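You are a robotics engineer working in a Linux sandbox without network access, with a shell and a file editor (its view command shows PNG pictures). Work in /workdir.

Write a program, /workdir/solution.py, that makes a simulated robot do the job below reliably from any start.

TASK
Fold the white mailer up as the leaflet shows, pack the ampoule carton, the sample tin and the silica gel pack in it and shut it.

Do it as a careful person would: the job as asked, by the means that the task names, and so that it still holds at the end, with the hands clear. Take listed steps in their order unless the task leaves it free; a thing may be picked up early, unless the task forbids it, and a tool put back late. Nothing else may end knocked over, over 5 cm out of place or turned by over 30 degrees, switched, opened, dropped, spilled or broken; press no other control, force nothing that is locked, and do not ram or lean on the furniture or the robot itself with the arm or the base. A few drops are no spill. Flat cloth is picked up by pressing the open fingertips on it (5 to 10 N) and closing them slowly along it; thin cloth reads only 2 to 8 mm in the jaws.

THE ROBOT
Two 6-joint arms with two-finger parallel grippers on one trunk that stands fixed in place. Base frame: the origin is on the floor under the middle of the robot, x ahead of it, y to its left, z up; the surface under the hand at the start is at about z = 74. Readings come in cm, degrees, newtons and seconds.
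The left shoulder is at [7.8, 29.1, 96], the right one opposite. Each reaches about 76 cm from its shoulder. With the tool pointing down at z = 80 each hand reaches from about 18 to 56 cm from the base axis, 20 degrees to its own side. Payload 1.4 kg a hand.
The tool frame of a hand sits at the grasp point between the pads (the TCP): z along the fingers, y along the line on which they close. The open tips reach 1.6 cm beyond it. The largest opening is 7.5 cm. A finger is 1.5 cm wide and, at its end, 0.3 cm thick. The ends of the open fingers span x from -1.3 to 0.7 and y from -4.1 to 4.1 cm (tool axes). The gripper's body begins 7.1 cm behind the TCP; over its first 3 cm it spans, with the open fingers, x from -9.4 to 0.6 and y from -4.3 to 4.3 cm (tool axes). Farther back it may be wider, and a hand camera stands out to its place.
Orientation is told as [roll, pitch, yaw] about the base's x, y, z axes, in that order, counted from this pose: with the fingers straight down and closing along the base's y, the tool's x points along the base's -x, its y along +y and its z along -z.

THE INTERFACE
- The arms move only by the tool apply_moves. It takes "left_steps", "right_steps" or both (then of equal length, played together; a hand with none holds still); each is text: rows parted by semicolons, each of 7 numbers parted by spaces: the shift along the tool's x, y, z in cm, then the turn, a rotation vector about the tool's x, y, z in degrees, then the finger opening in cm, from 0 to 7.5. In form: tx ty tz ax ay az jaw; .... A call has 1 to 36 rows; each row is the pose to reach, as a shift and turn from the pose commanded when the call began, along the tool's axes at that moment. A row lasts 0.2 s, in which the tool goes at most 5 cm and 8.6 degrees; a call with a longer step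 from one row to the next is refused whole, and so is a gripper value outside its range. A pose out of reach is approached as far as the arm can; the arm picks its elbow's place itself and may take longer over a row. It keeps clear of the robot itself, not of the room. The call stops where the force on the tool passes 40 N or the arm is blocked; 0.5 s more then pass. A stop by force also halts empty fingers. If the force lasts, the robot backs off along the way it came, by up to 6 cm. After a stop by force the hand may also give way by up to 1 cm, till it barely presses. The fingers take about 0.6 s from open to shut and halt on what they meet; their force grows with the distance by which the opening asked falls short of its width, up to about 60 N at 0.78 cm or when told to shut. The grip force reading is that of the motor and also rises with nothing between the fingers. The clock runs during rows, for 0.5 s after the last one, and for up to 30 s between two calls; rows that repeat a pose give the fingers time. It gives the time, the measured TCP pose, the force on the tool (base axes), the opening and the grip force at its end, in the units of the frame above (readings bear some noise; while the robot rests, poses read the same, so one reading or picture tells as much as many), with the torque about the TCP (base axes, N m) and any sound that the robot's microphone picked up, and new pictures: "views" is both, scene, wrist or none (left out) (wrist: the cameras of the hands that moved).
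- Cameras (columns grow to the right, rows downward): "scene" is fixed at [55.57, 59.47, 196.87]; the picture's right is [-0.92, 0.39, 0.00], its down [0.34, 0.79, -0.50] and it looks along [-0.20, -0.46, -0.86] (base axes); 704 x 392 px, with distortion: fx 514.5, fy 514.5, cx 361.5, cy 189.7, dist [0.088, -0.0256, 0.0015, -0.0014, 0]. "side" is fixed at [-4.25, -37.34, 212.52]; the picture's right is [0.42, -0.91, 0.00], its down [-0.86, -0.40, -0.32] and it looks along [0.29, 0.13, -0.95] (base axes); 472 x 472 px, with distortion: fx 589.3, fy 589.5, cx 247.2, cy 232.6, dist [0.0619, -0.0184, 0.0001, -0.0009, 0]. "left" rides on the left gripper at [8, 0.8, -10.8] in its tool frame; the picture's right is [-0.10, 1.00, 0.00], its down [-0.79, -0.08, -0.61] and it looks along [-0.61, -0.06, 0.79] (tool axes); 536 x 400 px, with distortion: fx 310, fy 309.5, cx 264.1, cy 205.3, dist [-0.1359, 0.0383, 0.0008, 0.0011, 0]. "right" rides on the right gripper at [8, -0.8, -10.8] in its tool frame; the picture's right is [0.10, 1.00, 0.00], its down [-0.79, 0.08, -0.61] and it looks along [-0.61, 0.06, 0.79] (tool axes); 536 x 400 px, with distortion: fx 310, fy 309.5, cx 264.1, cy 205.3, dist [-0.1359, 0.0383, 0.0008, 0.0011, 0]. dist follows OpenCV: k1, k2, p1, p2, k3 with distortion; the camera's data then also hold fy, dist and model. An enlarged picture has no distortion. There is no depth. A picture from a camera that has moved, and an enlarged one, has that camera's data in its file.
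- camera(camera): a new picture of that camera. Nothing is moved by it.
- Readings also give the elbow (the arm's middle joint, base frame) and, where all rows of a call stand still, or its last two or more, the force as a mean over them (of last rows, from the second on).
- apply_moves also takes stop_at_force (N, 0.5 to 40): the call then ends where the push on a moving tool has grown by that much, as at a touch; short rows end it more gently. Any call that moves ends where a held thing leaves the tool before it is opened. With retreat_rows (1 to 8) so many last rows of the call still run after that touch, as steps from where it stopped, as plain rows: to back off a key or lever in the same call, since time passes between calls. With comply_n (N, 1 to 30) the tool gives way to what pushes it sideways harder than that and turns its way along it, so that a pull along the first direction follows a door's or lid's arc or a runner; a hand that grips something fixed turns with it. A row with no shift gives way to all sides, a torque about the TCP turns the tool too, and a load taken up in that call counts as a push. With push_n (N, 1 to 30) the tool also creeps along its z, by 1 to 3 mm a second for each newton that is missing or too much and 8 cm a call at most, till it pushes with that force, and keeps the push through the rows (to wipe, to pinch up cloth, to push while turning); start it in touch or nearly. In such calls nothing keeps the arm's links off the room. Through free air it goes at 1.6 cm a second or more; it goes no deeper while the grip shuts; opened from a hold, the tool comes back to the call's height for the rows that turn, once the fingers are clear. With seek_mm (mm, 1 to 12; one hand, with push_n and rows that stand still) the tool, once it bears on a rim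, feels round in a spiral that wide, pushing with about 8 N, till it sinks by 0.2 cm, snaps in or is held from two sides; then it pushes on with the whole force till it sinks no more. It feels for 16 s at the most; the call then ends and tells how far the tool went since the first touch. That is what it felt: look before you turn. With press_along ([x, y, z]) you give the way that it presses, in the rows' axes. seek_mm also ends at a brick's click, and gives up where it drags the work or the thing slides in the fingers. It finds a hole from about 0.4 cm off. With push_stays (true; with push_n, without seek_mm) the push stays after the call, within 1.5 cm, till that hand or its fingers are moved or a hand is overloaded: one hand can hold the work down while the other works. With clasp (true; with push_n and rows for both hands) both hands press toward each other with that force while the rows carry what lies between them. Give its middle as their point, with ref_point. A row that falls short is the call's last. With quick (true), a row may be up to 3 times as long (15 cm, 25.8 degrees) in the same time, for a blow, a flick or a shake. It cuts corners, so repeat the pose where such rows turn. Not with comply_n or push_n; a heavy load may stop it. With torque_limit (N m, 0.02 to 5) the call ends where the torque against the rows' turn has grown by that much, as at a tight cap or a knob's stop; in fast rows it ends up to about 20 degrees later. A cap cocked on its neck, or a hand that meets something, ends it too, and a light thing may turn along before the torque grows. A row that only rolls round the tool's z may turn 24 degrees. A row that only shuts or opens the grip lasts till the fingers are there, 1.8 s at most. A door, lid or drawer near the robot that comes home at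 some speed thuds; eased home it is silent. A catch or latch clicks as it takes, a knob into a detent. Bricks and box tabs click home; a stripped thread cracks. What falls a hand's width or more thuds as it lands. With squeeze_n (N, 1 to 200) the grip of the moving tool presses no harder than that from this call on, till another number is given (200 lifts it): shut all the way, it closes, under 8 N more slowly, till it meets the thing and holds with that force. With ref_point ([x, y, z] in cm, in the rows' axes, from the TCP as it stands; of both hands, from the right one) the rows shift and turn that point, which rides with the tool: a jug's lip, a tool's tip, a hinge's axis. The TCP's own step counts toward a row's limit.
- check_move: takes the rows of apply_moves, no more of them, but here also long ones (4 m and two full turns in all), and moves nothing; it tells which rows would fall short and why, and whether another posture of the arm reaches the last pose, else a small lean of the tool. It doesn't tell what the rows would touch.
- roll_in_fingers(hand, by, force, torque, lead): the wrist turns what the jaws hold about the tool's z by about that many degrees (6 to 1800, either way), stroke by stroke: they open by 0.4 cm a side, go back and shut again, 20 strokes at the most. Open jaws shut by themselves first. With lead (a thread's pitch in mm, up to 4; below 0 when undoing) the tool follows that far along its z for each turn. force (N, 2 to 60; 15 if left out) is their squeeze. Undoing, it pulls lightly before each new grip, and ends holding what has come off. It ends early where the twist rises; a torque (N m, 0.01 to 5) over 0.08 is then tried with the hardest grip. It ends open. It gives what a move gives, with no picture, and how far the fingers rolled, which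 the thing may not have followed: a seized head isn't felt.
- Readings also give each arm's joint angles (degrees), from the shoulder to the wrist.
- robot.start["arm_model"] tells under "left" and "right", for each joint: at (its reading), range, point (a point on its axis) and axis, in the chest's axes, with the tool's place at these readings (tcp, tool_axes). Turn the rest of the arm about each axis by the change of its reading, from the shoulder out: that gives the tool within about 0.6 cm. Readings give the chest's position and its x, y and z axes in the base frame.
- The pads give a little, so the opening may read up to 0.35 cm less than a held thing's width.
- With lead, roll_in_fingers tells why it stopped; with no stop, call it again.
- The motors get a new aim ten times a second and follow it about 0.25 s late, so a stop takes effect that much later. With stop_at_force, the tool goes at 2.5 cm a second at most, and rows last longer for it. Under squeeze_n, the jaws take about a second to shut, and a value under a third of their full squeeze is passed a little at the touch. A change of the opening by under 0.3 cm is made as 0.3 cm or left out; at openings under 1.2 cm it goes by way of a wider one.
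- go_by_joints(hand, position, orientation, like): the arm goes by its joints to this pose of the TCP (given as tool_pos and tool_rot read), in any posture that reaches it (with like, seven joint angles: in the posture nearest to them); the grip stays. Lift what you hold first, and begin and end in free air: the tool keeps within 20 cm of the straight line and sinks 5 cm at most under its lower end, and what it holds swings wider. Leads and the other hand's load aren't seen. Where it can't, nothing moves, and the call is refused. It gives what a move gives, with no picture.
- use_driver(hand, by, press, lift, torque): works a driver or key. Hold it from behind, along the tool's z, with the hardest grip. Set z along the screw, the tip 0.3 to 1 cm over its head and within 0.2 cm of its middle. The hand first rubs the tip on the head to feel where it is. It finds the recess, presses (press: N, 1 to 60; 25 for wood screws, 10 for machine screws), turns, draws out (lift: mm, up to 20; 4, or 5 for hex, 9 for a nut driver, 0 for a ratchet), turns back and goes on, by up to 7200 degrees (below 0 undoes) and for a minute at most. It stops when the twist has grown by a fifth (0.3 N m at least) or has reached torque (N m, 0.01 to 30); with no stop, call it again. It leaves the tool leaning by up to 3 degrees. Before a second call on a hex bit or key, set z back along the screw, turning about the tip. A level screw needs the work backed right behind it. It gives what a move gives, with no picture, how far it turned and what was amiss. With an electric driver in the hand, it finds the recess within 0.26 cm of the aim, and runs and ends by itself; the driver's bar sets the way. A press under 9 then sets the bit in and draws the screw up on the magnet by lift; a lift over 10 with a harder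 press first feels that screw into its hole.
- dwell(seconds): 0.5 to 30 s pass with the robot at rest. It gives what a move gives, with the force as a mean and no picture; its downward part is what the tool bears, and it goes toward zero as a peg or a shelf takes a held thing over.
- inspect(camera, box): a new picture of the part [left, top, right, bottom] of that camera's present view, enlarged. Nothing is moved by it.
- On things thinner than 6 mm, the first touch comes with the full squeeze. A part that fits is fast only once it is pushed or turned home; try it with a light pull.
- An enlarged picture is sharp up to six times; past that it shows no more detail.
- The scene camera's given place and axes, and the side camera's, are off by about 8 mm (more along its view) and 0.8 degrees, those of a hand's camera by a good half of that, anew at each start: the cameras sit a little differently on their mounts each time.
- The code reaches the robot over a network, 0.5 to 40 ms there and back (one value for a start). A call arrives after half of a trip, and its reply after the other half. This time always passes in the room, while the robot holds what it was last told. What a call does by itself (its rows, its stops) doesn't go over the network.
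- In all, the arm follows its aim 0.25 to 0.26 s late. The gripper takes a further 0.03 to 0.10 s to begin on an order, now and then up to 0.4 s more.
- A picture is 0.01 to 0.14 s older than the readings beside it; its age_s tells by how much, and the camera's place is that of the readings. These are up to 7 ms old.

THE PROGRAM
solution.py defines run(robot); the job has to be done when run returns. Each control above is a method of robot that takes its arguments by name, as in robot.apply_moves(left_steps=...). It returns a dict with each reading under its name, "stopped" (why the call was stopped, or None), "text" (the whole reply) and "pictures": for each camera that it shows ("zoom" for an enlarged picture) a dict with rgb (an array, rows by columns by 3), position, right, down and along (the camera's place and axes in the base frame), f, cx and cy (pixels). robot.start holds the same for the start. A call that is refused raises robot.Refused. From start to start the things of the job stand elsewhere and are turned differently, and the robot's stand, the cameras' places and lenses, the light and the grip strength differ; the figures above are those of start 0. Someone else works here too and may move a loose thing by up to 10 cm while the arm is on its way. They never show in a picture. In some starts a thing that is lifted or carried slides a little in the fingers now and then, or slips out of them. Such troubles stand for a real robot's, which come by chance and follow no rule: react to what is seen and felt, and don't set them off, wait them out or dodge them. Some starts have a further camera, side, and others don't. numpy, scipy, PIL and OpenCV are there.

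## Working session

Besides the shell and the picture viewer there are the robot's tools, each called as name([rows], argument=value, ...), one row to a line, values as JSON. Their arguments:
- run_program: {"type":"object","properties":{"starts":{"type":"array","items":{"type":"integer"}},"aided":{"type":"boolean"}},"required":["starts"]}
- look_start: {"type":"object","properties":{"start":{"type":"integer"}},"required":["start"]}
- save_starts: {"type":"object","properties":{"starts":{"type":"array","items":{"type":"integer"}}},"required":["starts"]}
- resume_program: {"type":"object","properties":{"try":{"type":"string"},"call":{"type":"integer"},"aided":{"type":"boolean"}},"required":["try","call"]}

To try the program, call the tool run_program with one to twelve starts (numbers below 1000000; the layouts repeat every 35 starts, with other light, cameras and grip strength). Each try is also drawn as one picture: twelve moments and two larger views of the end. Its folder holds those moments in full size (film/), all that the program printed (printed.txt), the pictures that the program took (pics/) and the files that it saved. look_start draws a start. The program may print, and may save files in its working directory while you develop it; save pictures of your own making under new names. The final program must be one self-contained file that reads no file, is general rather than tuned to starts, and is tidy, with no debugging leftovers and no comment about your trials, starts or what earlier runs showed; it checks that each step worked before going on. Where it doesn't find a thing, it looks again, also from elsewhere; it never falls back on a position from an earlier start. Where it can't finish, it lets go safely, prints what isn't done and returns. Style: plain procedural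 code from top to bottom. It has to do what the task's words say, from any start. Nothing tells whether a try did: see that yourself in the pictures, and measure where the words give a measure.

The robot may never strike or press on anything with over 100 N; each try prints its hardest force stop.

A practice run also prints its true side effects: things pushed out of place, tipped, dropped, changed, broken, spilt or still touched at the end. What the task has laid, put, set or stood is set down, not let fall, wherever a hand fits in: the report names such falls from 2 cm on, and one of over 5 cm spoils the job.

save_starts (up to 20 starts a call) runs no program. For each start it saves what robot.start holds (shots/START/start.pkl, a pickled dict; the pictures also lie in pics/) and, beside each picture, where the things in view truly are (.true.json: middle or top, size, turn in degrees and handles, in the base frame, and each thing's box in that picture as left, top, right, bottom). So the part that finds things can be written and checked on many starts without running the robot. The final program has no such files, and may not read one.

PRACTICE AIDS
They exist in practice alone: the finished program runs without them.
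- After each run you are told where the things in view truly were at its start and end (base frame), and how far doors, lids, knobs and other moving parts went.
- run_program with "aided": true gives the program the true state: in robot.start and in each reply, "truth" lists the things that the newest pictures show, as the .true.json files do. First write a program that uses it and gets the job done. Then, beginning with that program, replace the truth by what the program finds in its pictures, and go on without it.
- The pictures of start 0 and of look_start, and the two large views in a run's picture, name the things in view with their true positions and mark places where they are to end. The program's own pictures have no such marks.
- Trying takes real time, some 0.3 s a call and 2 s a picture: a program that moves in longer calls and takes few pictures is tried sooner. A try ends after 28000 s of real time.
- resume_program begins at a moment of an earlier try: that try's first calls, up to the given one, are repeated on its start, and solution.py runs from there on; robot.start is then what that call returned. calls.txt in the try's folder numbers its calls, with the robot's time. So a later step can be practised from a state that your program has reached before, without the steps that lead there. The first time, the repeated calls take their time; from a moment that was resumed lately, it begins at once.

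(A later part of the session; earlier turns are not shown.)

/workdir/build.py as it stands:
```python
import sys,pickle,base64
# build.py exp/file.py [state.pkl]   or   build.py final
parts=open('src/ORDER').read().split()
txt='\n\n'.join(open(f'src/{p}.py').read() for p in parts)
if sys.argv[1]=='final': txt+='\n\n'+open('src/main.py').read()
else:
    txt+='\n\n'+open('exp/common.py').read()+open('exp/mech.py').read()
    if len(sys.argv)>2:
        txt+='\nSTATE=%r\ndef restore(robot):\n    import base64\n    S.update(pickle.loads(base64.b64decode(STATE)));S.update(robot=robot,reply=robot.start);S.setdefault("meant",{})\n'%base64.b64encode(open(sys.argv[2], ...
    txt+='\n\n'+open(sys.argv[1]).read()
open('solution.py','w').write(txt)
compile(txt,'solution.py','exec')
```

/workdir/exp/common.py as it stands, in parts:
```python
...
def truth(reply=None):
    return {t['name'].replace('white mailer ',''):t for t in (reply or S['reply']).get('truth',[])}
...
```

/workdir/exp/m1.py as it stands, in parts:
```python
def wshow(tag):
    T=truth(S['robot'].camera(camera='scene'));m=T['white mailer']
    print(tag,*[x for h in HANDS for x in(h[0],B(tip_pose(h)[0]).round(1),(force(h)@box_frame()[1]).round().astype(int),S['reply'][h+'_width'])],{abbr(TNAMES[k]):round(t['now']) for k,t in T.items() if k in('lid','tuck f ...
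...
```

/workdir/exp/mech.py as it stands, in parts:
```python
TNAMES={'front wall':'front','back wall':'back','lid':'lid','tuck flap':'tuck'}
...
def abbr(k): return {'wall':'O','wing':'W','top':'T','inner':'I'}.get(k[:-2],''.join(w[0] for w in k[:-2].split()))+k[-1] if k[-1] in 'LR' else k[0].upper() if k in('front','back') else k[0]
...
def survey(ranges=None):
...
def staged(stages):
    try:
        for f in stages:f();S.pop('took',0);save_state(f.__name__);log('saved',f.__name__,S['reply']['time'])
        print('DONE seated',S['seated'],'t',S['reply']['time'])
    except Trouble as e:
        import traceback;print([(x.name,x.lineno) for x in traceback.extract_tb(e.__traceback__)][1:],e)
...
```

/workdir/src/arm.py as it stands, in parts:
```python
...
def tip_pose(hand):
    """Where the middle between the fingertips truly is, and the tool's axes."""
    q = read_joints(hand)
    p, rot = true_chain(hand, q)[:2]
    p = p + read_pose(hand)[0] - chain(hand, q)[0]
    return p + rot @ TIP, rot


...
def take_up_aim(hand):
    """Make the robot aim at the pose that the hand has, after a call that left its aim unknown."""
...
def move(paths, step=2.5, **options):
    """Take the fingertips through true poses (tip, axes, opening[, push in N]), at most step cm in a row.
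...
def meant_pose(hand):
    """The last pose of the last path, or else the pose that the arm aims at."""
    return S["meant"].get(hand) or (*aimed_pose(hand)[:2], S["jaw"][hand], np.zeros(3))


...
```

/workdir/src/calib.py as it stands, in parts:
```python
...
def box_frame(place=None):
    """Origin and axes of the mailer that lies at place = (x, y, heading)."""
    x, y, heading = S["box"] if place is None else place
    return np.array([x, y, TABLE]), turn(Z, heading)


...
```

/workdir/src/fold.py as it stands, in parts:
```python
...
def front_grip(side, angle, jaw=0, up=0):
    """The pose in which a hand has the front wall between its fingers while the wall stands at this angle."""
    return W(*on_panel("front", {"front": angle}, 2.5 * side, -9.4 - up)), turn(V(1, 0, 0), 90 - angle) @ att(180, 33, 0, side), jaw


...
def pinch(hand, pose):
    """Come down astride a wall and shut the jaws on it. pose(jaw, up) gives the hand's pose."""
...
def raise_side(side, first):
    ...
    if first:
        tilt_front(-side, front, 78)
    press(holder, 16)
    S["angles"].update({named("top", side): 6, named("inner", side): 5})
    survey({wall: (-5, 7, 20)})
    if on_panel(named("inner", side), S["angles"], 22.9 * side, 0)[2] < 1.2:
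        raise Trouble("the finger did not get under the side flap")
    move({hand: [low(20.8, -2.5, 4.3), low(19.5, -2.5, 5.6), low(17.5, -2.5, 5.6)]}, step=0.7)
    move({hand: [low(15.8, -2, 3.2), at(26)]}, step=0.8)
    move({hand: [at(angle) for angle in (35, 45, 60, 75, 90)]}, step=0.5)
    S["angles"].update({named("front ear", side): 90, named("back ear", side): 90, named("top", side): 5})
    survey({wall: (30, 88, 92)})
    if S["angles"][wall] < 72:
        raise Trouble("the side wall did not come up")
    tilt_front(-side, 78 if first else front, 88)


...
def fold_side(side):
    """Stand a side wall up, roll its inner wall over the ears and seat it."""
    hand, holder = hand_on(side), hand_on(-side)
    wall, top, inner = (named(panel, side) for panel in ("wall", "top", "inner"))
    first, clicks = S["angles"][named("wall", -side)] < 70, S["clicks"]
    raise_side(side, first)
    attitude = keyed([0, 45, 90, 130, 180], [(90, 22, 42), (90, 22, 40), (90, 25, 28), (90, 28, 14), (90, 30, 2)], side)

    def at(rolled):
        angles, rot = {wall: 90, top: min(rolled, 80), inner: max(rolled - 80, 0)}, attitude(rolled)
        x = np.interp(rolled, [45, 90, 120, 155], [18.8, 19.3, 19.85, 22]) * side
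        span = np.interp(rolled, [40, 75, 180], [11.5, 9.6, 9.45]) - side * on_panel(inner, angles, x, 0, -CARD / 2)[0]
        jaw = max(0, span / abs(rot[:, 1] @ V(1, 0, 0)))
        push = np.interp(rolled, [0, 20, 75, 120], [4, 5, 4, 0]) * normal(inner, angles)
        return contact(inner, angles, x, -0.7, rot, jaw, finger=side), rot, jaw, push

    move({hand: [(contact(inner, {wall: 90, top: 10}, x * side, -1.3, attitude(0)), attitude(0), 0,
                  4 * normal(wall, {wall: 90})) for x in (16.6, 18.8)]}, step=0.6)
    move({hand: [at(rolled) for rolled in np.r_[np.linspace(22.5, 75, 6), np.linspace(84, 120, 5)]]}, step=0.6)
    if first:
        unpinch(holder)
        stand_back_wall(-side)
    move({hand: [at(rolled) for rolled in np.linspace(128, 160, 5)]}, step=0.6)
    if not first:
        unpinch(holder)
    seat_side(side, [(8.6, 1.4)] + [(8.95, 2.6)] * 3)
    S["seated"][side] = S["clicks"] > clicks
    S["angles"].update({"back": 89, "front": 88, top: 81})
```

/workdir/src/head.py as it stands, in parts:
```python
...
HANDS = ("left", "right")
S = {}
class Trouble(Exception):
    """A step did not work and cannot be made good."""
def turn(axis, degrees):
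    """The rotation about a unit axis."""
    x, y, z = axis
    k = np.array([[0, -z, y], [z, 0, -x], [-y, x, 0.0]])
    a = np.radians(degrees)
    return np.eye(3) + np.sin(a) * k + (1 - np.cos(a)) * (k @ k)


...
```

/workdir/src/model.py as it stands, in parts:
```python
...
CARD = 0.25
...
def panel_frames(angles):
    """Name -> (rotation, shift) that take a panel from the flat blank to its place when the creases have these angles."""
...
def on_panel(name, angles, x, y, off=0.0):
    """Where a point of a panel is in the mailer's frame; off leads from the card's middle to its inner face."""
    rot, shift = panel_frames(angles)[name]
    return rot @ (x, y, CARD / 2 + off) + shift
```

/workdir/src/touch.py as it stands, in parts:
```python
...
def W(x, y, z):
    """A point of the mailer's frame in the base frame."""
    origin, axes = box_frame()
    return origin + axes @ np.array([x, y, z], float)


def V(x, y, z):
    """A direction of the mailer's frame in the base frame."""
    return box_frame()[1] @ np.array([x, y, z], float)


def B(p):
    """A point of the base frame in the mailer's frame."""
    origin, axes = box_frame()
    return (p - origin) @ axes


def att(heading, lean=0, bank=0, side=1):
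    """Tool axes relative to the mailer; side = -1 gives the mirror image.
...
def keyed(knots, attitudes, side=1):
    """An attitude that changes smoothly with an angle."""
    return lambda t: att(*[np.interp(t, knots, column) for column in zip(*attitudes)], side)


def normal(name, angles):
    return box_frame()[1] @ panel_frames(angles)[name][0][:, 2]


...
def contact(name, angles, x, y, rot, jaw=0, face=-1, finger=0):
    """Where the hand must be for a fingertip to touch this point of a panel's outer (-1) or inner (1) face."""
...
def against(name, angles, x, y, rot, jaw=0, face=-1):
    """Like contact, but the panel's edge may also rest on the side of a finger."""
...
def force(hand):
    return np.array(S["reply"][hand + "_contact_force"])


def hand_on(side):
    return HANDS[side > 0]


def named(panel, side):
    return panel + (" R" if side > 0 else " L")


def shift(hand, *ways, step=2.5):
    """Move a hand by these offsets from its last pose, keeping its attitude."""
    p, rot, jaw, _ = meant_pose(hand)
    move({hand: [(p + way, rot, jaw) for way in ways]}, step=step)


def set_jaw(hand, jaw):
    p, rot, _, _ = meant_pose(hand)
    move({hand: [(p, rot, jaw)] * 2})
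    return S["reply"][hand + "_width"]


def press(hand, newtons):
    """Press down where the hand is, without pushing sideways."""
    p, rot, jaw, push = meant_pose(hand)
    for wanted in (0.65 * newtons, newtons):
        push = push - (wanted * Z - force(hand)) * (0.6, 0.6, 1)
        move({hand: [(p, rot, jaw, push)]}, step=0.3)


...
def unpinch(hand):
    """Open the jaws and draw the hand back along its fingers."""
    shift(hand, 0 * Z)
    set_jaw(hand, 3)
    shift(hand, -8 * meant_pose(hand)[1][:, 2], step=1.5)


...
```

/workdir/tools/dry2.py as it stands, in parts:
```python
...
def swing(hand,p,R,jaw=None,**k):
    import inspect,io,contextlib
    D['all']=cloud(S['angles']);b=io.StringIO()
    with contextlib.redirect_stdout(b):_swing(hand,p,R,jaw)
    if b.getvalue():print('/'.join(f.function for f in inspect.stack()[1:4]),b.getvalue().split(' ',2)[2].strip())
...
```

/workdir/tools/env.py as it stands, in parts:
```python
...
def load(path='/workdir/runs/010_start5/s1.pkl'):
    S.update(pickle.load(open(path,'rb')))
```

resume_program(try="runs/090_start75", call=235, aided=true)

```text
start 75: the program ran to its end; ended at 387 s after 42 calls; force stops 0; side effects: sp box front is still touched; sp box right side is still touched; sp box right inner is still touched; picture: runs/093_start75/film.png
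truly, at the start (base frame, cm): white mailer middle [35.9, -1.4, 74.1], turned -77.0 degrees; ampoule carton middle [27.2, 26.9, 74.8], turned 8.0 degrees; white mailer inside top [36.3, -1.3, 74.3], turned -77.0 degrees; sample tin middle [35.2, 38.1, 74.8], turned -43.0 degrees; silica gel pack middle [27.6, -31.3, 74.8], turned 17.0 degrees; white mailer left inner wall middle [31.5, 17.9, 74.1], turned to 0.0 degrees (shut 90.0, open 0.0); white mailer left wall top middle [32.3, 14.4, 74.1], turned to 0.0 degrees (shut 90.0, open 0.0); white mailer front wall middle [27.0, -3.4, 74.1], turned to 0.0 degrees (shut 90.0, open 0.0); white mailer left outer wall middle [33.1, 10.9, 74.1], turned to -0.0 degrees (shut 90.0, open 0.0); white mailer left back ear middle [42.1, 12.0, 74.1], turned to 0.0 degrees (shut 90.0, open 0.0); white mailer right front ear middle [29.7, -14.7, 74.1], turned to -0.0 degrees (shut 90.0, open 0.0); white mailer left front ear middle [24.5, 8.0, 74.1], turned to -0.0 degrees (shut 90.0, open 0.0); white mailer right outer wall middle [38.7, -13.6, 74.1], turned to -0.0 degrees (shut 90.0, open 0.0); white mailer left lid wing middle [51.3, 13.0, 74.1], turned to 0.0 degrees (shut 90.0, open 0.0); white mailer right wall top middle [39.5, -17.1, 74.1], turned to 0.0 degrees (shut 90.0, open 0.0); white mailer right inner wall middle [40.3, -20.6, 74.1], turned to 0.0 degrees (shut 90.0, open 0.0)
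truly, at the end (base frame, cm): white mailer middle [39.4, 0.1, 74.5], turned -99.0 degrees; ampoule carton middle [27.2, 26.9, 74.8], turned 8.0 degrees; white mailer inside top [39.8, 0.0, 74.7], turned -99.0 degrees; sample tin middle [35.2, 38.1, 74.8], turned -43.0 degrees; silica gel pack middle [27.6, -31.3, 74.8], turned 17.0 degrees; white mailer right wall top middle [37.1, -13.2, 79.9], turned to 5.8 degrees (shut 90.0, open 0.0); white mailer front wall middle [33.0, 1.0, 77.3], turned to 82.2 degrees (shut 90.0, open 0.0); white mailer right inner wall middle [36.6, -15.0, 82.9], turned to -0.8 degrees (shut 90.0, open 0.0); white mailer right outer wall middle [37.5, -11.1, 77.1], turned to 52.6 degrees (shut 90.0, open 0.0); white mailer right front ear middle [34.1, -8.6, 77.7], turned to 82.9 degrees (shut 90.0, open 0.0); white mailer left front ear middle [37.0, 10.0, 77.7], turned to 79.7 degrees (shut 90.0, open 0.0); white mailer right back ear middle [41.6, -9.8, 78.2], turned to 81.0 degrees (shut 90.0, open 0.0); white mailer left outer wall middle [41.3, 12.5, 74.5], turned to 0.7 degrees (shut 90.0, open 0.0); white mailer left back ear middle [44.5, 9.0, 78.2], turned to 76.4 degrees (shut 90.0, open 0.0); white mailer back wall middle [45.6, -0.9, 78.1], turned to 80.8 degrees (shut 90.0, open 0.0); white mailer left wall top middle [41.9, 16.1, 74.6], turned to -0.0 degrees (shut 90.0, open 0.0)
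truly, parts that move: white mailer left inner wall turns from 90 (shut) to 0 (open) degrees: 0 at the start, 0 to 0 on the way, -0 at the end; white mailer left wall top turns from 90 (shut) to 0 (open) degrees: 0 at the start, 0 to 0 on the way, -0 at the end; white mailer front wall turns from 90 (shut) to 0 (open) degrees: 0 at the start, 0 to 160.5 on the way, 82.2 at the end; white mailer left outer wall turns from 90 (shut) to 0 (open) degrees: -0 at the start, -0 to 0.7 on the way, 0.7 at the end; white mailer left back ear turns from 90 (shut) to 0 (open) degrees: 0 at the start, -78.8 to 149.8 on the way, 76.4 at the end; white mailer right front ear turns from 90 (shut) to 0 (open) degrees: -0 at the start, -75.2 to 157.5 on the way, 82.9 at the end; white mailer left front ear turns from 90 (shut) to 0 (open) degrees: -0 at the start, -75.2 to 152.9 on the way, 79.7 at the end; white mailer right outer wall turns from 90 (shut) to 0 (open) degrees: -0 at the start, -0 to 52.6 on the way, 52.6 at the end
up l [-2.6 -6.5  3.4] [-1 -2 16] r [17.7 -2.6  5.4] [ 2  0 -1] {'IR': 10, 'F': 79, 'TR': 14, 'OR': 29, 'feR': 83, 'beR': 81, 'B': 81} [39.2, -0.5] -100.0 0
0.33 l [-2.6 -6.5  3.4] [-1 -1 16] r [17.1 -2.4  4.8] [2 0 2] {'IR': 9, 'TR': 14, 'F': 79, 'OR': 30, 'feR': 83, 'beR': 81, 'B': 81} [39.2, -0.5] -100.0 0
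0.66 l [-2.6 -6.5  3.4] [-1 -2 16] r [16.4 -2.3  4. ] [ 2 -1  2] {'IR': 9, 'TR': 14, 'F': 79, 'OR': 31, 'feR': 83, 'beR': 81, 'B': 81} [39.2, -0.5] -100.0 0
1 l [-2.7 -6.6  3.4] [-2 -3 17] r [16.1 -2.1  3.2] [8 0 4] {'TR': 18, 'IR': 12, 'F': 79, 'OR': 26, 'feR': 83, 'beR': 81, 'B': 81} [39.3, -0.4] -99.0 0
0.33 l [-2.9 -6.6  3.4] [-6 -2 22] r [15.8 -1.9  2.5] [2 0 1] {'TR': 18, 'IR': 8, 'F': 79, 'OR': 27, 'feR': 83, 'beR': 81, 'B': 81} [39.4, 0.0] -99.0 0
0.66 l [-2.9 -6.6  3.4] [-8 -4 20] r [15.  -2.   2.4] [1 1 1] {'TR': 17, 'IR': 7, 'F': 79, 'OR': 30, 'feR': 83, 'beR': 81, 'B': 81} [39.4, 0.0] -99.0 0
26 l [-3.  -6.6  3.4] [-8 -3 21] r [14.6 -2.1  2.3] [21  1  8] {'TR': 23, 'F': 81, 'IR': 11, 'OR': 26, 'feR': 83, 'beR': 81, 'B': 81} [39.4, 0.0] -99.0 2
30 l [-3.  -6.6  3.4] [-9 -3 22] r [14.4 -2.1  2.6] [19  1  9] {'TR': 21, 'F': 81, 'IR': 11, 'OR': 29, 'feR': 83, 'beR': 81, 'B': 81} [39.4, 0.0] -99.0 2
35 l [-3.  -6.6  3.4] [-8 -3 22] r [13.9 -2.2  3.4] [17  0 10] {'TR': 15, 'F': 81, 'IR': 7, 'OR': 38, 'feR': 83, 'beR': 81, 'B': 81} [39.4, 0.0] -99.0 2
45 l [-3.  -6.6  3.4] [-7 -3 21] r [12.9 -2.2  4.5] [8 2 5] {'TR': 6, 'F': 82, 'IR': -1, 'OR': 53, 'feR': 83, 'beR': 81, 'B': 81} [39.4, 0.1] -99.0 3
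```

```bash
cd /workdir && python3 - <<'E'
s=open('build.py').read()
s=s.replace("    txt+='\\n\\n'+open(sys.argv[1]).read()","""    if len(sys.argv)>3:
        d=pickle.load(open(sys.argv[3],'rb'))
        txt+='    S.update(box=np.array(%r),angles=%r,meant={})\\n    for h in HANDS:take_up_aim(h)\\n'%([float(v) for v in d['box']],{k:float(v) for k,v in d['ang'].items()})
    txt+='\\n\\n'+open(sys.argv[1]).read()""")
open('build.py','w').write(s)
s=open('exp/mech.py').read()
s+='''def wshow(tag,names):
    T=truth(S['robot'].camera(camera='scene'));m=T['white mailer']
    print(tag,*[x for h in HANDS for x in(h[0],B(tip_pose(h)[0]).round(1),(force(h)@box_frame()[1]).round().astype(int))],' '.join('%s%d'%(abbr(TNAMES[k]),round(t['now'])) for k,t in T.items() if k in TNAMES and abbr(TNAMES[k]) in names),m['centre'][:2],m['yaw'],m['tilt'] or '')
'''
open('exp/mech.py','w').write(s)
E
grep -n " 46[34]\.[0-9] s" runs/090_start75/calls.txt; cat > exp/m2.py <<'E'
def run(robot):
    restore(robot);side=-1;first=False;N=('OL','TL','IL')
    hand, holder, wall = hand_on(side), hand_on(-side), named("wall", side)
    front = S["angles"]["front"]
    pinch(holder, lambda jaw, up: front_grip(-side, front, jaw, up))
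    survey()
    attitude = keyed([0, 45, 90], [(90, 8, 52), (90, 14, 50), (90, 22, 42)], side)
    p, rot, jaw, _ = meant_pose(holder)
    def low(x, y, z):
        return W(x * side, y, z), attitude(0), 0
    def at(angle):
        push = np.interp(angle, [20, 40], [2, 4]) * normal(wall, {wall: angle})
        return contact(wall, {wall: angle}, 14.7 * side, -2, attitude(angle)), attitude(angle), 0, push
    swing(hand, *low(26, -3, 7))
    move({hand: [low(25.5, -3, 2), low(24.5, -3, 1)], holder: [(p, rot, jaw), (p + 2.5 * Z, rot, jaw)]}, step=1)
    move({hand: [low(22, -3, 1), low(21.8, -3, 2)]}, step=0.7)
    move({hand: [low(21.6, -3, 2.6)], holder: [(p, rot, jaw, -5 * Z)]}, step=0.4)
    press(holder, 16)
    S["angles"].update({named("top", side): 6, named("inner", side): 5})
    survey({wall: (-5, 7, 20)})
    move({hand: [low(20.8, -2.5, 4.3), low(19.5, -2.5, 5.6), low(17.5, -2.5, 5.6)]}, step=0.7);wshow('up',N)
    for x,z in((16.5,6),(15.5,6.4),(14.5,6.8),(13.5,7),(12.5,7)):move({hand:[low(x,-2.5,z)]},step=.7);wshow((x,z),N)
E
python3 build.py exp/m2.py runs/090_start75/fold_all_ears.pkl runs/090_start75/snap32.pkl
```

```text
319:319 463.9 s apply_moves
320:320 463.9 s camera
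321:321 464.0 s camera
322:322 464.0 s inspect
```

resume_program(try="runs/090_start75", call=319, aided=true)

```text
start 75: the program ran to its end; ended at 490 s after 32 calls; force stops 1, the hardest at 40 N; side effects: sp box front is still touched; sp box left inner is still touched; picture: runs/094_start75/film.png
truly, at the start (base frame, cm): white mailer middle [35.9, -1.4, 74.1], turned -77.0 degrees; ampoule carton middle [27.2, 26.9, 74.8], turned 8.0 degrees; white mailer inside top [36.3, -1.3, 74.3], turned -77.0 degrees; sample tin middle [35.2, 38.1, 74.8], turned -43.0 degrees; silica gel pack middle [27.6, -31.3, 74.8], turned 17.0 degrees; white mailer left inner wall middle [31.5, 17.9, 74.1], turned to 0.0 degrees (shut 90.0, open 0.0); white mailer left wall top middle [32.3, 14.4, 74.1], turned to 0.0 degrees (shut 90.0, open 0.0); white mailer front wall middle [27.0, -3.4, 74.1], turned to 0.0 degrees (shut 90.0, open 0.0); white mailer left outer wall middle [33.1, 10.9, 74.1], turned to -0.0 degrees (shut 90.0, open 0.0); white mailer left back ear middle [42.1, 12.0, 74.1], turned to 0.0 degrees (shut 90.0, open 0.0); white mailer right front ear middle [29.7, -14.7, 74.1], turned to -0.0 degrees (shut 90.0, open 0.0); white mailer left front ear middle [24.5, 8.0, 74.1], turned to -0.0 degrees (shut 90.0, open 0.0); white mailer right outer wall middle [38.7, -13.6, 74.1], turned to -0.0 degrees (shut 90.0, open 0.0); white mailer left lid wing middle [51.3, 13.0, 74.1], turned to 0.0 degrees (shut 90.0, open 0.0); white mailer right wall top middle [39.5, -17.1, 74.1], turned to 0.0 degrees (shut 90.0, open 0.0); white mailer right inner wall middle [40.3, -20.6, 74.1], turned to 0.0 degrees (shut 90.0, open 0.0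)
truly, at the end (base frame, cm): white mailer middle [39.1, 0.4, 74.2], turned -100.0 degrees; ampoule carton middle [27.2, 26.9, 74.8], turned 8.0 degrees; white mailer inside top [39.5, 0.4, 74.3], turned -100.0 degrees; sample tin middle [35.2, 38.1, 74.8], turned -43.0 degrees; silica gel pack middle [27.6, -31.3, 74.8], turned 17.0 degrees; white mailer front wall middle [33.2, 1.5, 77.4], turned to 88.4 degrees (shut 90.0, open 0.0); white mailer left inner wall middle [41.4, 13.7, 83.6], turned to 1.9 degrees (shut 90.0, open 0.0); white mailer left wall top middle [41.3, 12.7, 80.3], turned to 8.1 degrees (shut 90.0, open 0.0); white mailer left outer wall middle [41.0, 11.1, 77.1], turned to 62.5 degrees (shut 90.0, open 0.0); white mailer left front ear middle [37.4, 10.0, 77.3], turned to 86.8 degrees (shut 90.0, open 0.0); white mailer right front ear middle [34.2, -7.8, 77.3], turned to 89.5 degrees (shut 90.0, open 0.0); white mailer right inner wall middle [37.5, -8.1, 77.5], turned to 97.3 degrees (shut 90.0, open 0.0); white mailer right wall top middle [37.5, -8.4, 80.7], turned to 82.0 degrees (shut 90.0, open 0.0); white mailer right outer wall middle [37.4, -8.8, 77.4], turned to 89.6 degrees (shut 90.0, open 0.0); white mailer left back ear middle [44.0, 8.9, 77.4], turned to 86.2 degrees (shut 90.0, open 0.0); white mailer right back ear middle [40.8, -9.0, 77.4], turned to 89.5 degrees (shut 90.0, open 0.0)
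truly, parts that move: white mailer left inner wall turns from 90 (shut) to 0 (open) degrees: 0 at the start, -0.1 to 12.2 on the way, 1.9 at the end; white mailer left wall top turns from 90 (shut) to 0 (open) degrees: 0 at the start, 0 to 18.9 on the way, 8.1 at the end; white mailer front wall turns from 90 (shut) to 0 (open) degrees: 0 at the start, 0 to 89.3 on the way, 88.4 at the end; white mailer left outer wall turns from 90 (shut) to 0 (open) degrees: -0 at the start, -0.1 to 62.5 on the way, 62.5 at the end; white mailer left back ear turns from 90 (shut) to 0 (open) degrees: 0 at the start, 0 to 89.9 on the way, 86.2 at the end; white mailer right front ear turns from 90 (shut) to 0 (open) degrees: -0 at the start, -0 to 95.6 on the way, 89.5 at the end; white mailer left front ear turns from 90 (shut) to 0 (open) degrees: -0 at the start, -0 to 86.8 on the way, 86.8 at the end; white mailer right outer wall turns from 90 (shut) to 0 (open) degrees: -0 at the start, -0 to 91.3 on the way, 89.6 at the end
up l [-17.9  -2.5   5.2] [-2 -1 -1] r [ 2.5 -6.1  3.5] [ 3  0 16] IL12 TL19 OL21 [39.1, 0.4] -100.0 
(16.5, 6) l [-17.   -2.4   5.4] [-3  2 -2] r [ 2.5 -6.1  3.5] [ 5 -2 18] IL10 TL18 OL28 [39.1, 0.4] -100.0 
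(15.5, 6.4) l [-15.9  -2.5   5.9] [-3  2 -1] r [ 2.5 -6.1  3.5] [ 4 -1 16] IL5 TL11 OL39 [39.1, 0.4] -100.0 
(14.5, 6.8) l [-14.9  -2.5   6.4] [-3  2 -1] r [ 2.5 -6.1  3.5] [ 4 -2 15] IL4 TL11 OL47 [39.1, 0.4] -100.0 
(13.5, 7) l [-13.9  -2.5   6.6] [-3  2 -2] r [ 2.5 -6.1  3.5] [ 3 -1 16] IL3 TL10 OL54 [39.1, 0.4] -100.0 
(12.5, 7) l [-12.8  -2.5   6.7] [-2  2 -1] r [ 2.5 -6.1  3.5] [ 3 -1 16] IL2 TL8 OL62 [39.1, 0.4] -100.0
```

```bash
cd /workdir && python3 - <<'E'
p='src/fold.py';s=open(p).read()
old=s[s.index("    def at(angle):\n        push = np.interp(angle, [20, 40]"):s.index("    swing(hand, *low(26, -3, 7))")]
new='''    def at(angle):
        p = contact(named("inner", side), {wall: angle, named("top", side): 8}, 17.3 * side, -2, attitude(angle))
        return p, attitude(angle), 0, 4 * normal(wall, {wall: angle})

'''
s=s.replace(old,new)
s=s.replace('''    move({hand: [low(15.8, -2, 3.2), at(26)]}, step=0.8)
    move({hand: [at(angle) for angle in (35, 45, 60, 75, 90)]}, step=0.5)
''','''    move({hand: [at(angle) for angle in (33, 45, 60, 75, 90)]}, step=0.5)
''')
s=s.replace('''    move({hand: [(contact(inner, {wall: 90, top: 10}, x * side, -1.3, attitude(0)), attitude(0), 0,
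                  4 * normal(wall, {wall: 90})) for x in (16.6, 18.8)]}, step=0.6)
    move({hand: [at(rolled) for rolled in np.r_[np.linspace(22.5, 75, 6), np.linspace(84, 120, 5)]]}, step=0.6)
''','''    move({hand: [at(rolled) for rolled in np.r_[np.linspace(12, 75, 7), np.linspace(84, 120, 5)]]}, step=0.6)
''')
open(p,'w').write(s)
E
cat > src/lid.py <<'E'
# ---------------------------------------------------------------- shutting the lid
def tray_grip(jaw=0, up=0):
    return W(4, -5.9, 4.3 + up), att(180, 42), jaw


def hold_tray(goal):
    """Take the tray by its front wall with the right hand, bring it to goal and hold it down there."""
    pinch("right", tray_grip)
    start, path = S["box"], []
    for part in np.linspace(0, 1, 5):
        S["box"] = start + part * (goal - start)
        path.append(tray_grip(0, 0.3))
    move({"right": path + [tray_grip()]}, step=1)
    press("right", 10)
    survey()


def stand_lid():
    """Push the lid from behind until it stays nearly upright."""
    rot, first = att(0, -50, 0, -1), S["angles"]["lid"]

    def at(angle):
        return against("lid", {"back": 89, "lid": angle}, -6, 18.5, rot), rot, 0

    swing("left", W(-22, 2, 14), att(40, -10, 10, -1), 0)
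    swing("left", at(min(first - 10, -22))[0] + V(-12, 0, 3), rot, 0)
    if first < -22:
        move({"left": [(at(first - 10)[0] + V(-6, 0, 0), rot, 0), at(first - 10)]}, step=1.5)
        move({"left": [at(angle) for angle in np.linspace(first, 4, 5)]}, step=0.8)
        move({"left": [at(-22)]}, step=1)
        shift("left", V(-10, 0, 0))
    survey({"lid": (-40, -13, 20)})


def wing_pose(side, angle, lid, gap=0):
    """The hand's pose while it folds a wing: one finger pushes the wing, the other waits behind the lid."""
    name, rot = named("wing", side), att(3, -55, 0, side)
    angles = {"back": 90, "lid": lid + np.interp(angle, [20, 45, 90], [0, 7, 0]) * (side < 0), name: angle}
    radius, y = np.interp(angle, [60, 130], [4.2, 3.5]), 17.2
    jaw = max(0, radius * np.sin(np.radians(angle)) + np.interp(angle, [0, 60, 100, 125], [0, 1.8, 1.8, 0.7]))
    if angle <= 90:
        p = against(name, angles, (8.21 + radius) * side, y, rot) + rot[:, 1] * side * jaw / 2
    else:
        p = contact(name, angles, (8.21 + radius) * side, y, rot, jaw, finger=-side)
    return p + gap * side * rot[:, 1], rot, jaw


def fold_wing(side, lid):
    """Fold a wing flat against the lid and squeeze both between the fingers."""
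    hand = hand_on(side)
    p, rot, _ = wing_pose(side, 0, lid - 6, 1.2)
    swing(hand, p + V(6 * side, 0, 2), rot, 0)
    move({hand: [(p, rot, 0)]}, step=1.5)
    move({hand: [wing_pose(side, angle, lid) for angle in np.linspace(0, 90, 7)]}, step=0.8)
    move({hand: [wing_pose(side, angle, lid) for angle in (105, 120, 135, 150, 162)]}, step=0.6)
    if set_jaw(hand, 0.3) < 0.5:
        raise Trouble("the %s wing did not fold" % hand)
    S["angles"].update({named("wing", side): 172, "lid": lid})


def leave_wing(side):
    hand = hand_on(side)
    set_jaw(hand, 2)
    move({hand: [wing_pose(side, angle, -1) for angle in (135, 115, 95, 85)]}, step=1)
    shift(hand, V(7 * side, 0, 3))
    S["angles"][named("wing", side)] = 97


def astride(lid, tuck, radius, wider=0, newtons=0, lean=25):
    """The right hand's pose with one finger on the tuck flap, radius from its crease, and the other behind the lid."""
    angles, tilt = {"back": 90, "lid": lid, "tuck": tuck}, np.interp(lid, [12, 55], [0, 38])
    across, face = turn(X, tilt) @ Y, panel_frames(angles)["lid"][0][:, 2]
    rot = turn(V(1, 0, 0), tilt) @ att(180, lean)
    finger = B(contact("tuck", angles, 1, 23.84 + radius, rot, 1, finger=1)) - across / 2
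    to_crease = on_panel("lid", angles, 0, 23.84, -CARD / 2) - finger
    jaw = max(0, max(to_crease @ across, to_crease @ face / (across @ face)) + wider)
    return W(*(finger + across * jaw / 2)), rot, jaw, newtons * normal("tuck", angles)


def fold_tuck():
    """Fold the tuck flap well past square and keep it so between the right hand's fingers."""
    def at(tuck, newtons, wider=0):
        return astride(0.9 * newtons * np.cos(np.radians(tuck)), tuck, 4.4, wider, newtons, np.interp(tuck, [30, 110], [45, 25]))

    p, rot = at(0, 0)[:2]
    swing("right", p + V(10, 1.5, -1), rot, 0)
    move({"right": [(p + V(6, 1.5, 1), rot, 0), (p + V(0, 1.5, 0), rot, 0)]}, step=1.5)
    knots = ((0, 0), (12, 6), (30, 8), (45, 8), (60, 8), (75, 8, 1), (90, 8, 1.5), (102, 7, 1.5), (112, 6, 1.2))
    move({"right": [at(*knot) for knot in knots]}, step=0.6)
    move({"right": [astride(0, tuck, 4.2) for tuck in (118, 126, 126)]}, step=0.6)


def brace_pose(x, gap, up=0):
    rot = att(95, -7, 50, -1)
    return contact("back", {"back": 90}, -x, 9.3, rot) + V(0, gap, up), rot, 0


def shut_lid():
    """Fold both wings and the tuck flap, lead them into the tray and press the lid down."""
    hold_tray(np.array([35.0, 0.0, -92.0]))
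    stand_lid()
    fold_wing(-1, np.clip(S["angles"]["lid"] + 6, -8, 0))
    move({"left": [(*wing_pose(-1, 162, -1)[:2], 0)] * 2}, step=0.5)
    unpinch("right")
    move({"right": [(W(20, -4, 13), *meant_pose("right")[1:3])]})
    survey({"lid": (-15, -1, 15)})
    fold_wing(1, -1)
    leave_wing(1)
    survey({"wing R": (40, 91, 115)})
    fold_tuck()
    survey({"tuck": (20, 121, 135)})
    if S["angles"]["tuck"] < 100:
        raise Trouble("the tuck flap did not fold")
    leave_wing(-1)
    swing("left", W(-20, 6, 12), att(50, -20, 25, -1), 0)
    swing("left", *brace_pose(13, 2, 2))
    survey({"wing L": (60, 115, 140)})
    move({"left": [brace_pose(8, 1.5), brace_pose(3, 1.2)]}, step=1.5)
    move({"left": [brace_pose(3, -0.2)]}, step=0.4)
    knots = ((10, 126, 4.2), (22, 126, 4), (35, 126, 3.8), (48, 126, 3.6), (55, 126, 3.5), (62, 126, 3.4),
             (69, 126, 3.2), (71, 110, 2.8), (71, 100, 2.6))
    move({"right": [astride(*knot) for knot in knots]}, step=0.6)
    rot = turn(V(1, 0, 0), 25) @ att(180, 25)

    def on_lid(angle, newtons=0):
        return contact("lid", {"back": 90, "lid": angle}, 0, 21.6, rot, 6, finger=-1), rot, 6, -newtons * Z

    move({"right": [on_lid(71)]}, step=0.5)
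    move({"right": [on_lid(78, 2), on_lid(86, 4), on_lid(91, 6), on_lid(92, 10), on_lid(92, 10)]}, step=0.4)
    move({"right": [on_lid(85), on_lid(70)]}, step=1)
    shift("right", 7 * Z)
    shift("left", V(0, 1.5, 0), V(-10, 2, 3))
    swing("left", W(-22, 2, 13), att(90, 10, 25, -1), 0)
    S["angles"].update({"back": 91, "tuck": 88, "wing L": 100, "wing R": 91})
E
cat > exp/m3.py <<'E'
real_move=move
def move(paths,**k):
    r=real_move(paths,**k);f=inspect.stack()[1]
    if f.function in('fold_wing','leave_wing','fold_tuck','shut_lid'):wshow('%s%d'%(f.function[:6],f.lineno),('l','t','WL','WR'))
    return r
def run(robot):
    restore(robot);S['verbose']=1
    staged([shut])
E
python3 build.py exp/m3.py runs/090_start75/fold_sides.pkl
```

```text
(no output)
```

resume_program(try="runs/090_start75", call=362, aided=true)

```text
start 75: the program ran to its end; ended at 667 s after 129 calls; force stops 0; side effects: none; picture: runs/095_start75/film.png
truly, at the start (base frame, cm): white mailer middle [35.9, -1.4, 74.1], turned -77.0 degrees; ampoule carton middle [27.2, 26.9, 74.8], turned 8.0 degrees; white mailer inside top [36.3, -1.3, 74.3], turned -77.0 degrees; sample tin middle [35.2, 38.1, 74.8], turned -43.0 degrees; silica gel pack middle [27.6, -31.3, 74.8], turned 17.0 degrees; white mailer left inner wall middle [31.5, 17.9, 74.1], turned to 0.0 degrees (shut 90.0, open 0.0); white mailer left wall top middle [32.3, 14.4, 74.1], turned to 0.0 degrees (shut 90.0, open 0.0); white mailer front wall middle [27.0, -3.4, 74.1], turned to 0.0 degrees (shut 90.0, open 0.0); white mailer left outer wall middle [33.1, 10.9, 74.1], turned to -0.0 degrees (shut 90.0, open 0.0); white mailer left back ear middle [42.1, 12.0, 74.1], turned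 to 0.0 degrees (shut 90.0, open 0.0); white mailer right front ear middle [29.7, -14.7, 74.1], turned to -0.0 degrees (shut 90.0, open 0.0); white mailer left front ear middle [24.5, 8.0, 74.1], turned to -0.0 degrees (shut 90.0, open 0.0); white mailer right outer wall middle [38.7, -13.6, 74.1], turned to -0.0 degrees (shut 90.0, open 0.0); white mailer left lid wing middle [51.3, 13.0, 74.1], turned to 0.0 degrees (shut 90.0, open 0.0); white mailer right wall top middle [39.5, -17.1, 74.1], turned to 0.0 degrees (shut 90.0, open 0.0); white mailer right inner wall middle [40.3, -20.6, 74.1], turned to 0.0 degrees (shut 90.0, open 0.0)
truly, at the end (base frame, cm): white mailer middle [34.4, -1.0, 74.1], turned -89.0 degrees; ampoule carton middle [27.2, 26.9, 74.8], turned 8.0 degrees; white mailer inside top [34.8, -1.0, 74.3], turned -89.0 degrees; sample tin middle [35.2, 38.1, 74.8], turned -43.0 degrees; silica gel pack middle [27.6, -31.3, 74.8], turned 17.0 degrees; white mailer left wall top middle [34.2, 8.0, 80.7], turned to 82.3 degrees (shut 90.0, open 0.0); white mailer right wall top middle [34.6, -10.0, 80.7], turned to 82.1 degrees (shut 90.0, open 0.0); white mailer left outer wall middle [34.2, 8.4, 77.4], turned to 89.6 degrees (shut 90.0, open 0.0); white mailer right outer wall middle [34.6, -10.3, 77.4], turned to 89.6 degrees (shut 90.0, open 0.0); white mailer left inner wall middle [34.2, 7.7, 77.5], turned to 97.0 degrees (shut 90.0, open 0.0); white mailer left lid wing middle [34.3, 6.7, 78.1], turned to 103.2 degrees (shut 90.0, open 0.0); white mailer right lid wing middle [34.7, -9.1, 78.0], turned to 91.6 degrees (shut 90.0, open 0.0); white mailer right inner wall middle [34.6, -9.6, 77.5], turned to 97.2 degrees (shut 90.0, open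 0.0); white mailer lid middle [34.5, -1.0, 80.4], turned to 91.4 degrees (shut 90.0, open 0.0); white mailer front wall middle [28.5, -1.1, 77.4], turned to 89.3 degrees (shut 90.0, open 0.0); white mailer tuck flap middle [28.8, -1.1, 77.3], turned to 88.1 degrees (shut 90.0, open 0.0)
truly, parts that move: white mailer left inner wall turns from 90 (shut) to 0 (open) degrees: 0 at the start, 0 to 97.8 on the way, 97 at the end; white mailer left wall top turns from 90 (shut) to 0 (open) degrees: 0 at the start, 0 to 82.3 on the way, 82.3 at the end; white mailer front wall turns from 90 (shut) to 0 (open) degrees: 0 at the start, 0 to 91.2 on the way, 89.3 at the end; white mailer left outer wall turns from 90 (shut) to 0 (open) degrees: -0 at the start, -0 to 89.6 on the way, 89.6 at the end; white mailer left back ear turns from 90 (shut) to 0 (open) degrees: 0 at the start, 0 to 89.5 on the way, 89.5 at the end; white mailer right front ear turns from 90 (shut) to 0 (open) degrees: -0 at the start, -0 to 89.5 on the way, 89.5 at the end; white mailer left front ear turns from 90 (shut) to 0 (open) degrees: -0 at the start, -0 to 89.5 on the way, 89.5 at the end; white mailer right outer wall turns from 90 (shut) to 0 (open) degrees: -0 at the start, -0 to 89.6 on the way, 89.6 at the end
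.1   8.3  11.1] [0 1 0] r [ 4.3 -6.2  3.9] [-1  0 10] WL22 l-11 WR1 [34.9, -0.7] -92.0 
fold_w1322 l [-8.6  4.6 11.3] [-2  0 -1] r [ 4.3 -6.2  3.9] [ 0  0 11] WL89 l-10 t0 [34.8, -0.7] -92.0 1
fold_w1323 l [-5.   5.4 11.3] [-2 -2  2] r [ 4.3 -6.2  3.9] [ 0  0 10] WL154 l-6 t0 [35.0, -0.8] -93.0 1
shut_l1371 l [-4.9  5.5 11.4] [-2 -2  1] r [ 4.3 -6.2  3.9] [ 2  0 11] WL172 l-2 t0 [35.0, -0.8] -93.0 1
shut_l1373 l [-4.9  5.5 11.4] [ 0 -2  0] r [20.1 -4.1 13. ] [ 0 -1  0] WL172 l-3 t0 WR1 [34.9, -0.9] -93.0 1
45 shut_lid/shut t598 [ 34.9  -0.3 -93.3] 229/448 l3 l3(true -3) beL77(true 90) feL79(true 90) 
fold_w1321 l [-5.1  5.7 11.3] [-1  1  0] r [12.3  8.5 11.1] [ 1  1 -1] WL172 WR1 l-2 t0 [34.7, -1.0] -93.0 
fold_w1322 l [-5.1  5.3 11.3] [-3  1  1] r [ 8.7  4.9 11.2] [ 4  2 -1] WL172 WR90 l-3 t0 [34.1, -0.6] -95.0 
fold_w1323 l [-5.1  5.6 11.3] [-1  1 -1] r [ 5.   5.2 11.2] [1 0 0] WR162 WL172 l-3 [34.6, -1.0] -92.0 
leave_1332 l [-5.1  5.6 11.3] [-1  0  0] r [ 8.9  4.9 11.3] [ 0 -2  1] WL172 WR95 l-3 t0 [34.6, -1.0] -92.0 
46 shut_lid/shut t617 [ 34.7  -0.5 -92.5] 269/485 WR91 beL77(true 90) feL79(true 90) 
fold_t1355 l [-5.2  5.9 11.3] [-2  0 -1] r [ 0.9  7.5 22.4] [ 2 -3  0] WL172 t0 l-3 WR92 [34.6, -1.1] -92.0 
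fold_t1357 l [-5.1  5.6 11.2] [ 0 -1  0] r [ 0.8  5.3 16.9] [ 1 -1  4] WL172 t122 l2 WR92 [34.2, -1.0] -95.0 
fold_t1358 l [-5.1  5.8 11.2] [ 0 -1  0] r [ 0.8  4.1 16.2] [0 0 3] WL172 t125 l0 WR92 [34.4, -1.2] -94.0 
47 shut_lid/shut t632 [ 34.5  -0.7 -93.8] 245/403 t125 beL77(true 90) feL80(true 90) TR73(true 82) 
leave_1332 l [-8.8  4.7 11.3] [ 0 -1  1] r [ 0.5  4.2 16.2] [ 2 -1  3] t122 WL138 l2 WR92 [34.8, -1.1] -96.0 
48 shut_lid/shut t641 [ 34.9  -0.6 -95.6] 221/396 WL115 WL115(true 138) 
shut_l1386 l [-2.9  7.5  3.2] [ 1  3 -2] r [ 0.4  3.7 16.2] [ 1 -1  4] t122 l2 WR92 WL138 [34.8, -1.1] -96.0 
shut_l1387 l [-2.9  6.8  3.2] [0 6 0] r [ 0.4  3.7 16.2] [ 1 -1  4] t122 l2 WR92 WL138 [34.8, -1.1] -96.0 
shut_l1390 l [-3.   6.6  3.6] [0 0 0] r [ 0.8 -4.1  9.1] [-1  0  0] t106 l69 WL103 WR92 [34.9, -0.9] -89.0 
shut_l1396 l [-3.   6.6  3.5] [1 1 0] r [ 0.1 -4.9  9. ] [ 0 -1  2] t105 l65 WL103 WR92 [34.8, -0.6] -89.0 
shut_l1397 l [-3.   6.6  3.5] [-1  0  1] r [ 0.5 -6.   5.2] [ 1 -3  9] t88 l91 WL103 WR92 [34.4, -1.0] -89.0 
shut_l1398 l [-3.   6.5  3.5] [-1  0  0] r [ 0.1 -5.4  8.7] [ 0  0 -1] t88 l91 WL103 WR92 [34.4, -1.0] -89.0 
49 shut t667 [ 34.5  -0.3 -88.9] 598/959 l87 TL72(true 82) TR72(true 82) 
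DONE seated {1: True, -1: True} t 667.1
```

```bash
cd /workdir && head -24 runs/095_start75/printed.txt | cut -c1-250; cut -c1-330 runs/095_start75/detail.txt | head
```

```text
39 hold_tray/shut_lid t524 [ 35.5  -0.3 -93.2] 235/562  feL81(true 90) 
40 stand_lid/shut_lid t538 [ 35.4  -0.3 -93.6] 188/424 l-3 beL79(true 90) l-3(true -22) 
fold_w1321 l [-12.4   8.5  11.3] [ 0  1 -1] r [ 4.1 -6.1  4.2] [ 2  0 10] WL29 l-22 t0 [35.4, -0.8] -93.0 1
fold_w1322 l [-8.7  4.8 11.1] [-2  2 -1] r [ 4.1 -6.   4.2] [ 1 -2  9] WL29 l-21 t0 [35.4, -0.8] -94.0 1
fold_w1323 l [-5.5  5.9 11. ] [-7 -1  1] r [ 4.3 -5.9  4.2] [ 5 -1 15] WL21 l1 t0 [35.9, -1.5] -98.0 
shutting the lid: the left wing did not fold
41 shut t565 [ 33.7  -1.  -86. ] 341/689 l-10 
43 hold_tray/shut_lid t575 [ 35.   -0.1 -92. ] 254/599  feL79(true 90) 
44 stand_lid/shut_lid t582 [ 35.2  -0.2 -92.8] 220/523 l-4 l-4(true -11) 
fold_w1321 l [-12.1   8.3  11.1] [0 1 0] r [ 4.3 -6.2  3.9] [-1  0 10] WL22 l-11 WR1 [34.9, -0.7] -92.0 
fold_w1322 l [-8.6  4.6 11.3] [-2  0 -1] r [ 4.3 -6.2  3.9] [ 0  0 11] WL89 l-10 t0 [34.8, -0.7] -92.0 1
fold_w1323 l [-5.   5.4 11.3] [-2 -2  2] r [ 4.3 -6.2  3.9] [ 0  0 10] WL154 l-6 t0 [35.0, -0.8] -93.0 1
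shut_l1371 l [-4.9  5.5 11.4] [-2 -2  1] r [ 4.3 -6.2  3.9] [ 2  0 11] WL172 l-2 t0 [35.0, -0.8] -93.0 1
shut_l1373 l [-4.9  5.5 11.4] [ 0 -2  0] r [20.1 -4.1 13. ] [ 0 -1  0] WL172 l-3 t0 WR1 [34.9, -0.9] -93.0 1
45 shut_lid/shut t598 [ 34.9  -0.3 -93.3] 229/448 l3 l3(true -3) beL77(true 90) feL79(true 90) 
fold_w1321 l [-5.1  5.7 11.3] [-1  1  0] r [12.3  8.5 11.1] [ 1  1 -1] WL172 WR1 l-2 t0 [34.7, -1.0] -93.0 
fold_w1322 l [-5.1  5.3 11.3] [-3  1  1] r [ 8.7  4.9 11.2] [ 4  2 -1] WL172 WR90 l-3 t0 [34.1, -0.6] -95.0 
fold_w1323 l [-5.1  5.6 11.3] [-1  1 -1] r [ 5.   5.2 11.2] [1 0 0] WR162 WL172 l-3 [34.6, -1.0] -92.0 
leave_1332 l [-5.1  5.6 11.3] [-1  0  0] r [ 8.9  4.9 11.3] [ 0 -2  1] WL172 WR95 l-3 t0 [34.6, -1.0] -92.0 
46 shut_lid/shut t617 [ 34.7  -0.5 -92.5] 269/485 WR91 beL77(true 90) feL79(true 90) 
fold_t1355 l [-5.2  5.9 11.3] [-2  0 -1] r [ 0.9  7.5 22.4] [ 2 -3  0] WL172 t0 l-3 WR92 [34.6, -1.1] -92.0 
fold_t1357 l [-5.1  5.6 11.2] [ 0 -1  0] r [ 0.8  5.3 16.9] [ 1 -1  4] WL172 t122 l2 WR92 [34.2, -1.0] -95.0 
fold_t1358 l [-5.1  5.8 11.2] [ 0 -1  0] r [ 0.8  4.1 16.2] [0 0 3] WL172 t125 l0 WR92 [34.4, -1.2] -94.0 
47 shut_lid/shut t632 [ 34.5  -0.7 -93.8] 245/403 t125 beL77(true 90) feL80(true 90) TR73(true 82) 
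38 pinch/hold_tray t516 [  39.2    0.5 -100.2] 297/637   [0.09 0.1  0.34] {'TR': 82, 'F': 89, 'feR': 90, 'IR': 97, 'OR': 90, 'beR': 90, 'TL': 82, 'B': 89, 'l': -36, 'WL': 26} 0
39 hold_tray/shut_lid t524 [ 35.5  -0.3 -93.2] 235/562  feL81(true 90)  [0.11 0.11 0.46] {'feR': 90, 'F': 90, 'IR': 97, 'TR': 82, 'OR': 90, 'beR': 90, 'B': 89, 'WL': 26, 'feL': 90, 'IL': 98, 'TL': 82, 'OL': 90} 0
40 stand_lid/shut_lid t538 [ 35.4  -0.3 -93.6] 188/424 l-3 beL79(true 90) l-3(true -22)  [0.1  0.11 0.51] {'F': 90, 'IR': 97, 'TR': 82, 'WL': 29, 'OR': 90, 'beR': 90, 'B': 91, 'beL': 90, 'TL': 82, 'IL': 98, 'OL': 90, 'l': -22} 1
41 shut t565 [ 33.7  -1.  -86. ] 341/689 l-10  [0.1  0.09 0.3 ] {'WL': 22, 'TR': 82, 'TL': 82, 'feR': 90, 'OR': 90, 'IR': 97, 'OL': 90, 'IL': 97, 'beR': 90, 'l': -10} 0
42 pinch/hold_tray t568 [ 33.6  -0.8 -86. ] 329/652   [0.1  0.11 0.32] {'TR': 82, 'feR': 90, 'F': 91, 'IR': 97, 'OR': 90, 'WL': 22, 'beR': 90, 'l': -10, 'TL': 82, 'B': 91} 0
43 hold_tray/shut_lid t575 [ 35.   -0.1 -92. ] 254/599  feL79(true 90)  [0.12 0.12 0.38] {'F': 90, 'IR': 97, 'TR': 82, 'OR': 90, 'beR': 90, 'B': 91, 'WL': 22, 'feL': 90, 'TL': 82, 'IL': 97, 'l': -11, 'OL': 90} 0
44 stand_lid/shut_lid t582 [ 35.2  -0.2 -92.8] 220/523 l-4 l-4(true -11)  [0.13 0.11 0.57] {'F': 90, 'IR': 97, 'TR': 82, 'OR': 90, 'WL': 22, 'beR': 90, 'B': 91, 'IL': 97, 'TL': 82, 'l': -11, 'OL': 90} 0
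45 shut_lid/shut t598 [ 34.9  -0.3 -93.3] 229/448 l3 l3(true -3) beL77(true 90) feL79(true 90)  [0.1  0.12 0.4 ] {'WL': 172, 'l': -3, 'TL': 82, 'IL': 97, 'OL': 90, 'B': 91, 'TR': 82, 'feR': 90, 'OR': 90, 'beL': 90, 'feL': 90} 1
46 shut_lid/shut t617 [ 34.7  -0.5 -92.5] 269/485 WR91 beL77(true 90) feL79(true 90)  [0.1  0.1  0.38] {'WL': 172, 'l': -3, 'TL': 82, 'WR': 92, 'beL': 90, 'IL': 97, 'OL': 90, 'B': 91, 'TR': 82, 'feL': 90} 0
47 shut_lid/shut t632 [ 34.5  -0.7 -93.8] 245/403 t125 beL77(true 90) feL80(true 90) TR73(true 82)  [0.11 0.09 0.34] {'WL': 172, 't': 125, 'TL': 82, 'WR': 92, 'beL': 90, 'IL': 97, 'OL': 90, 'B': 91, 'feL': 90, 'TR': 82, 'F': 91, 'IR': 97} 0
```

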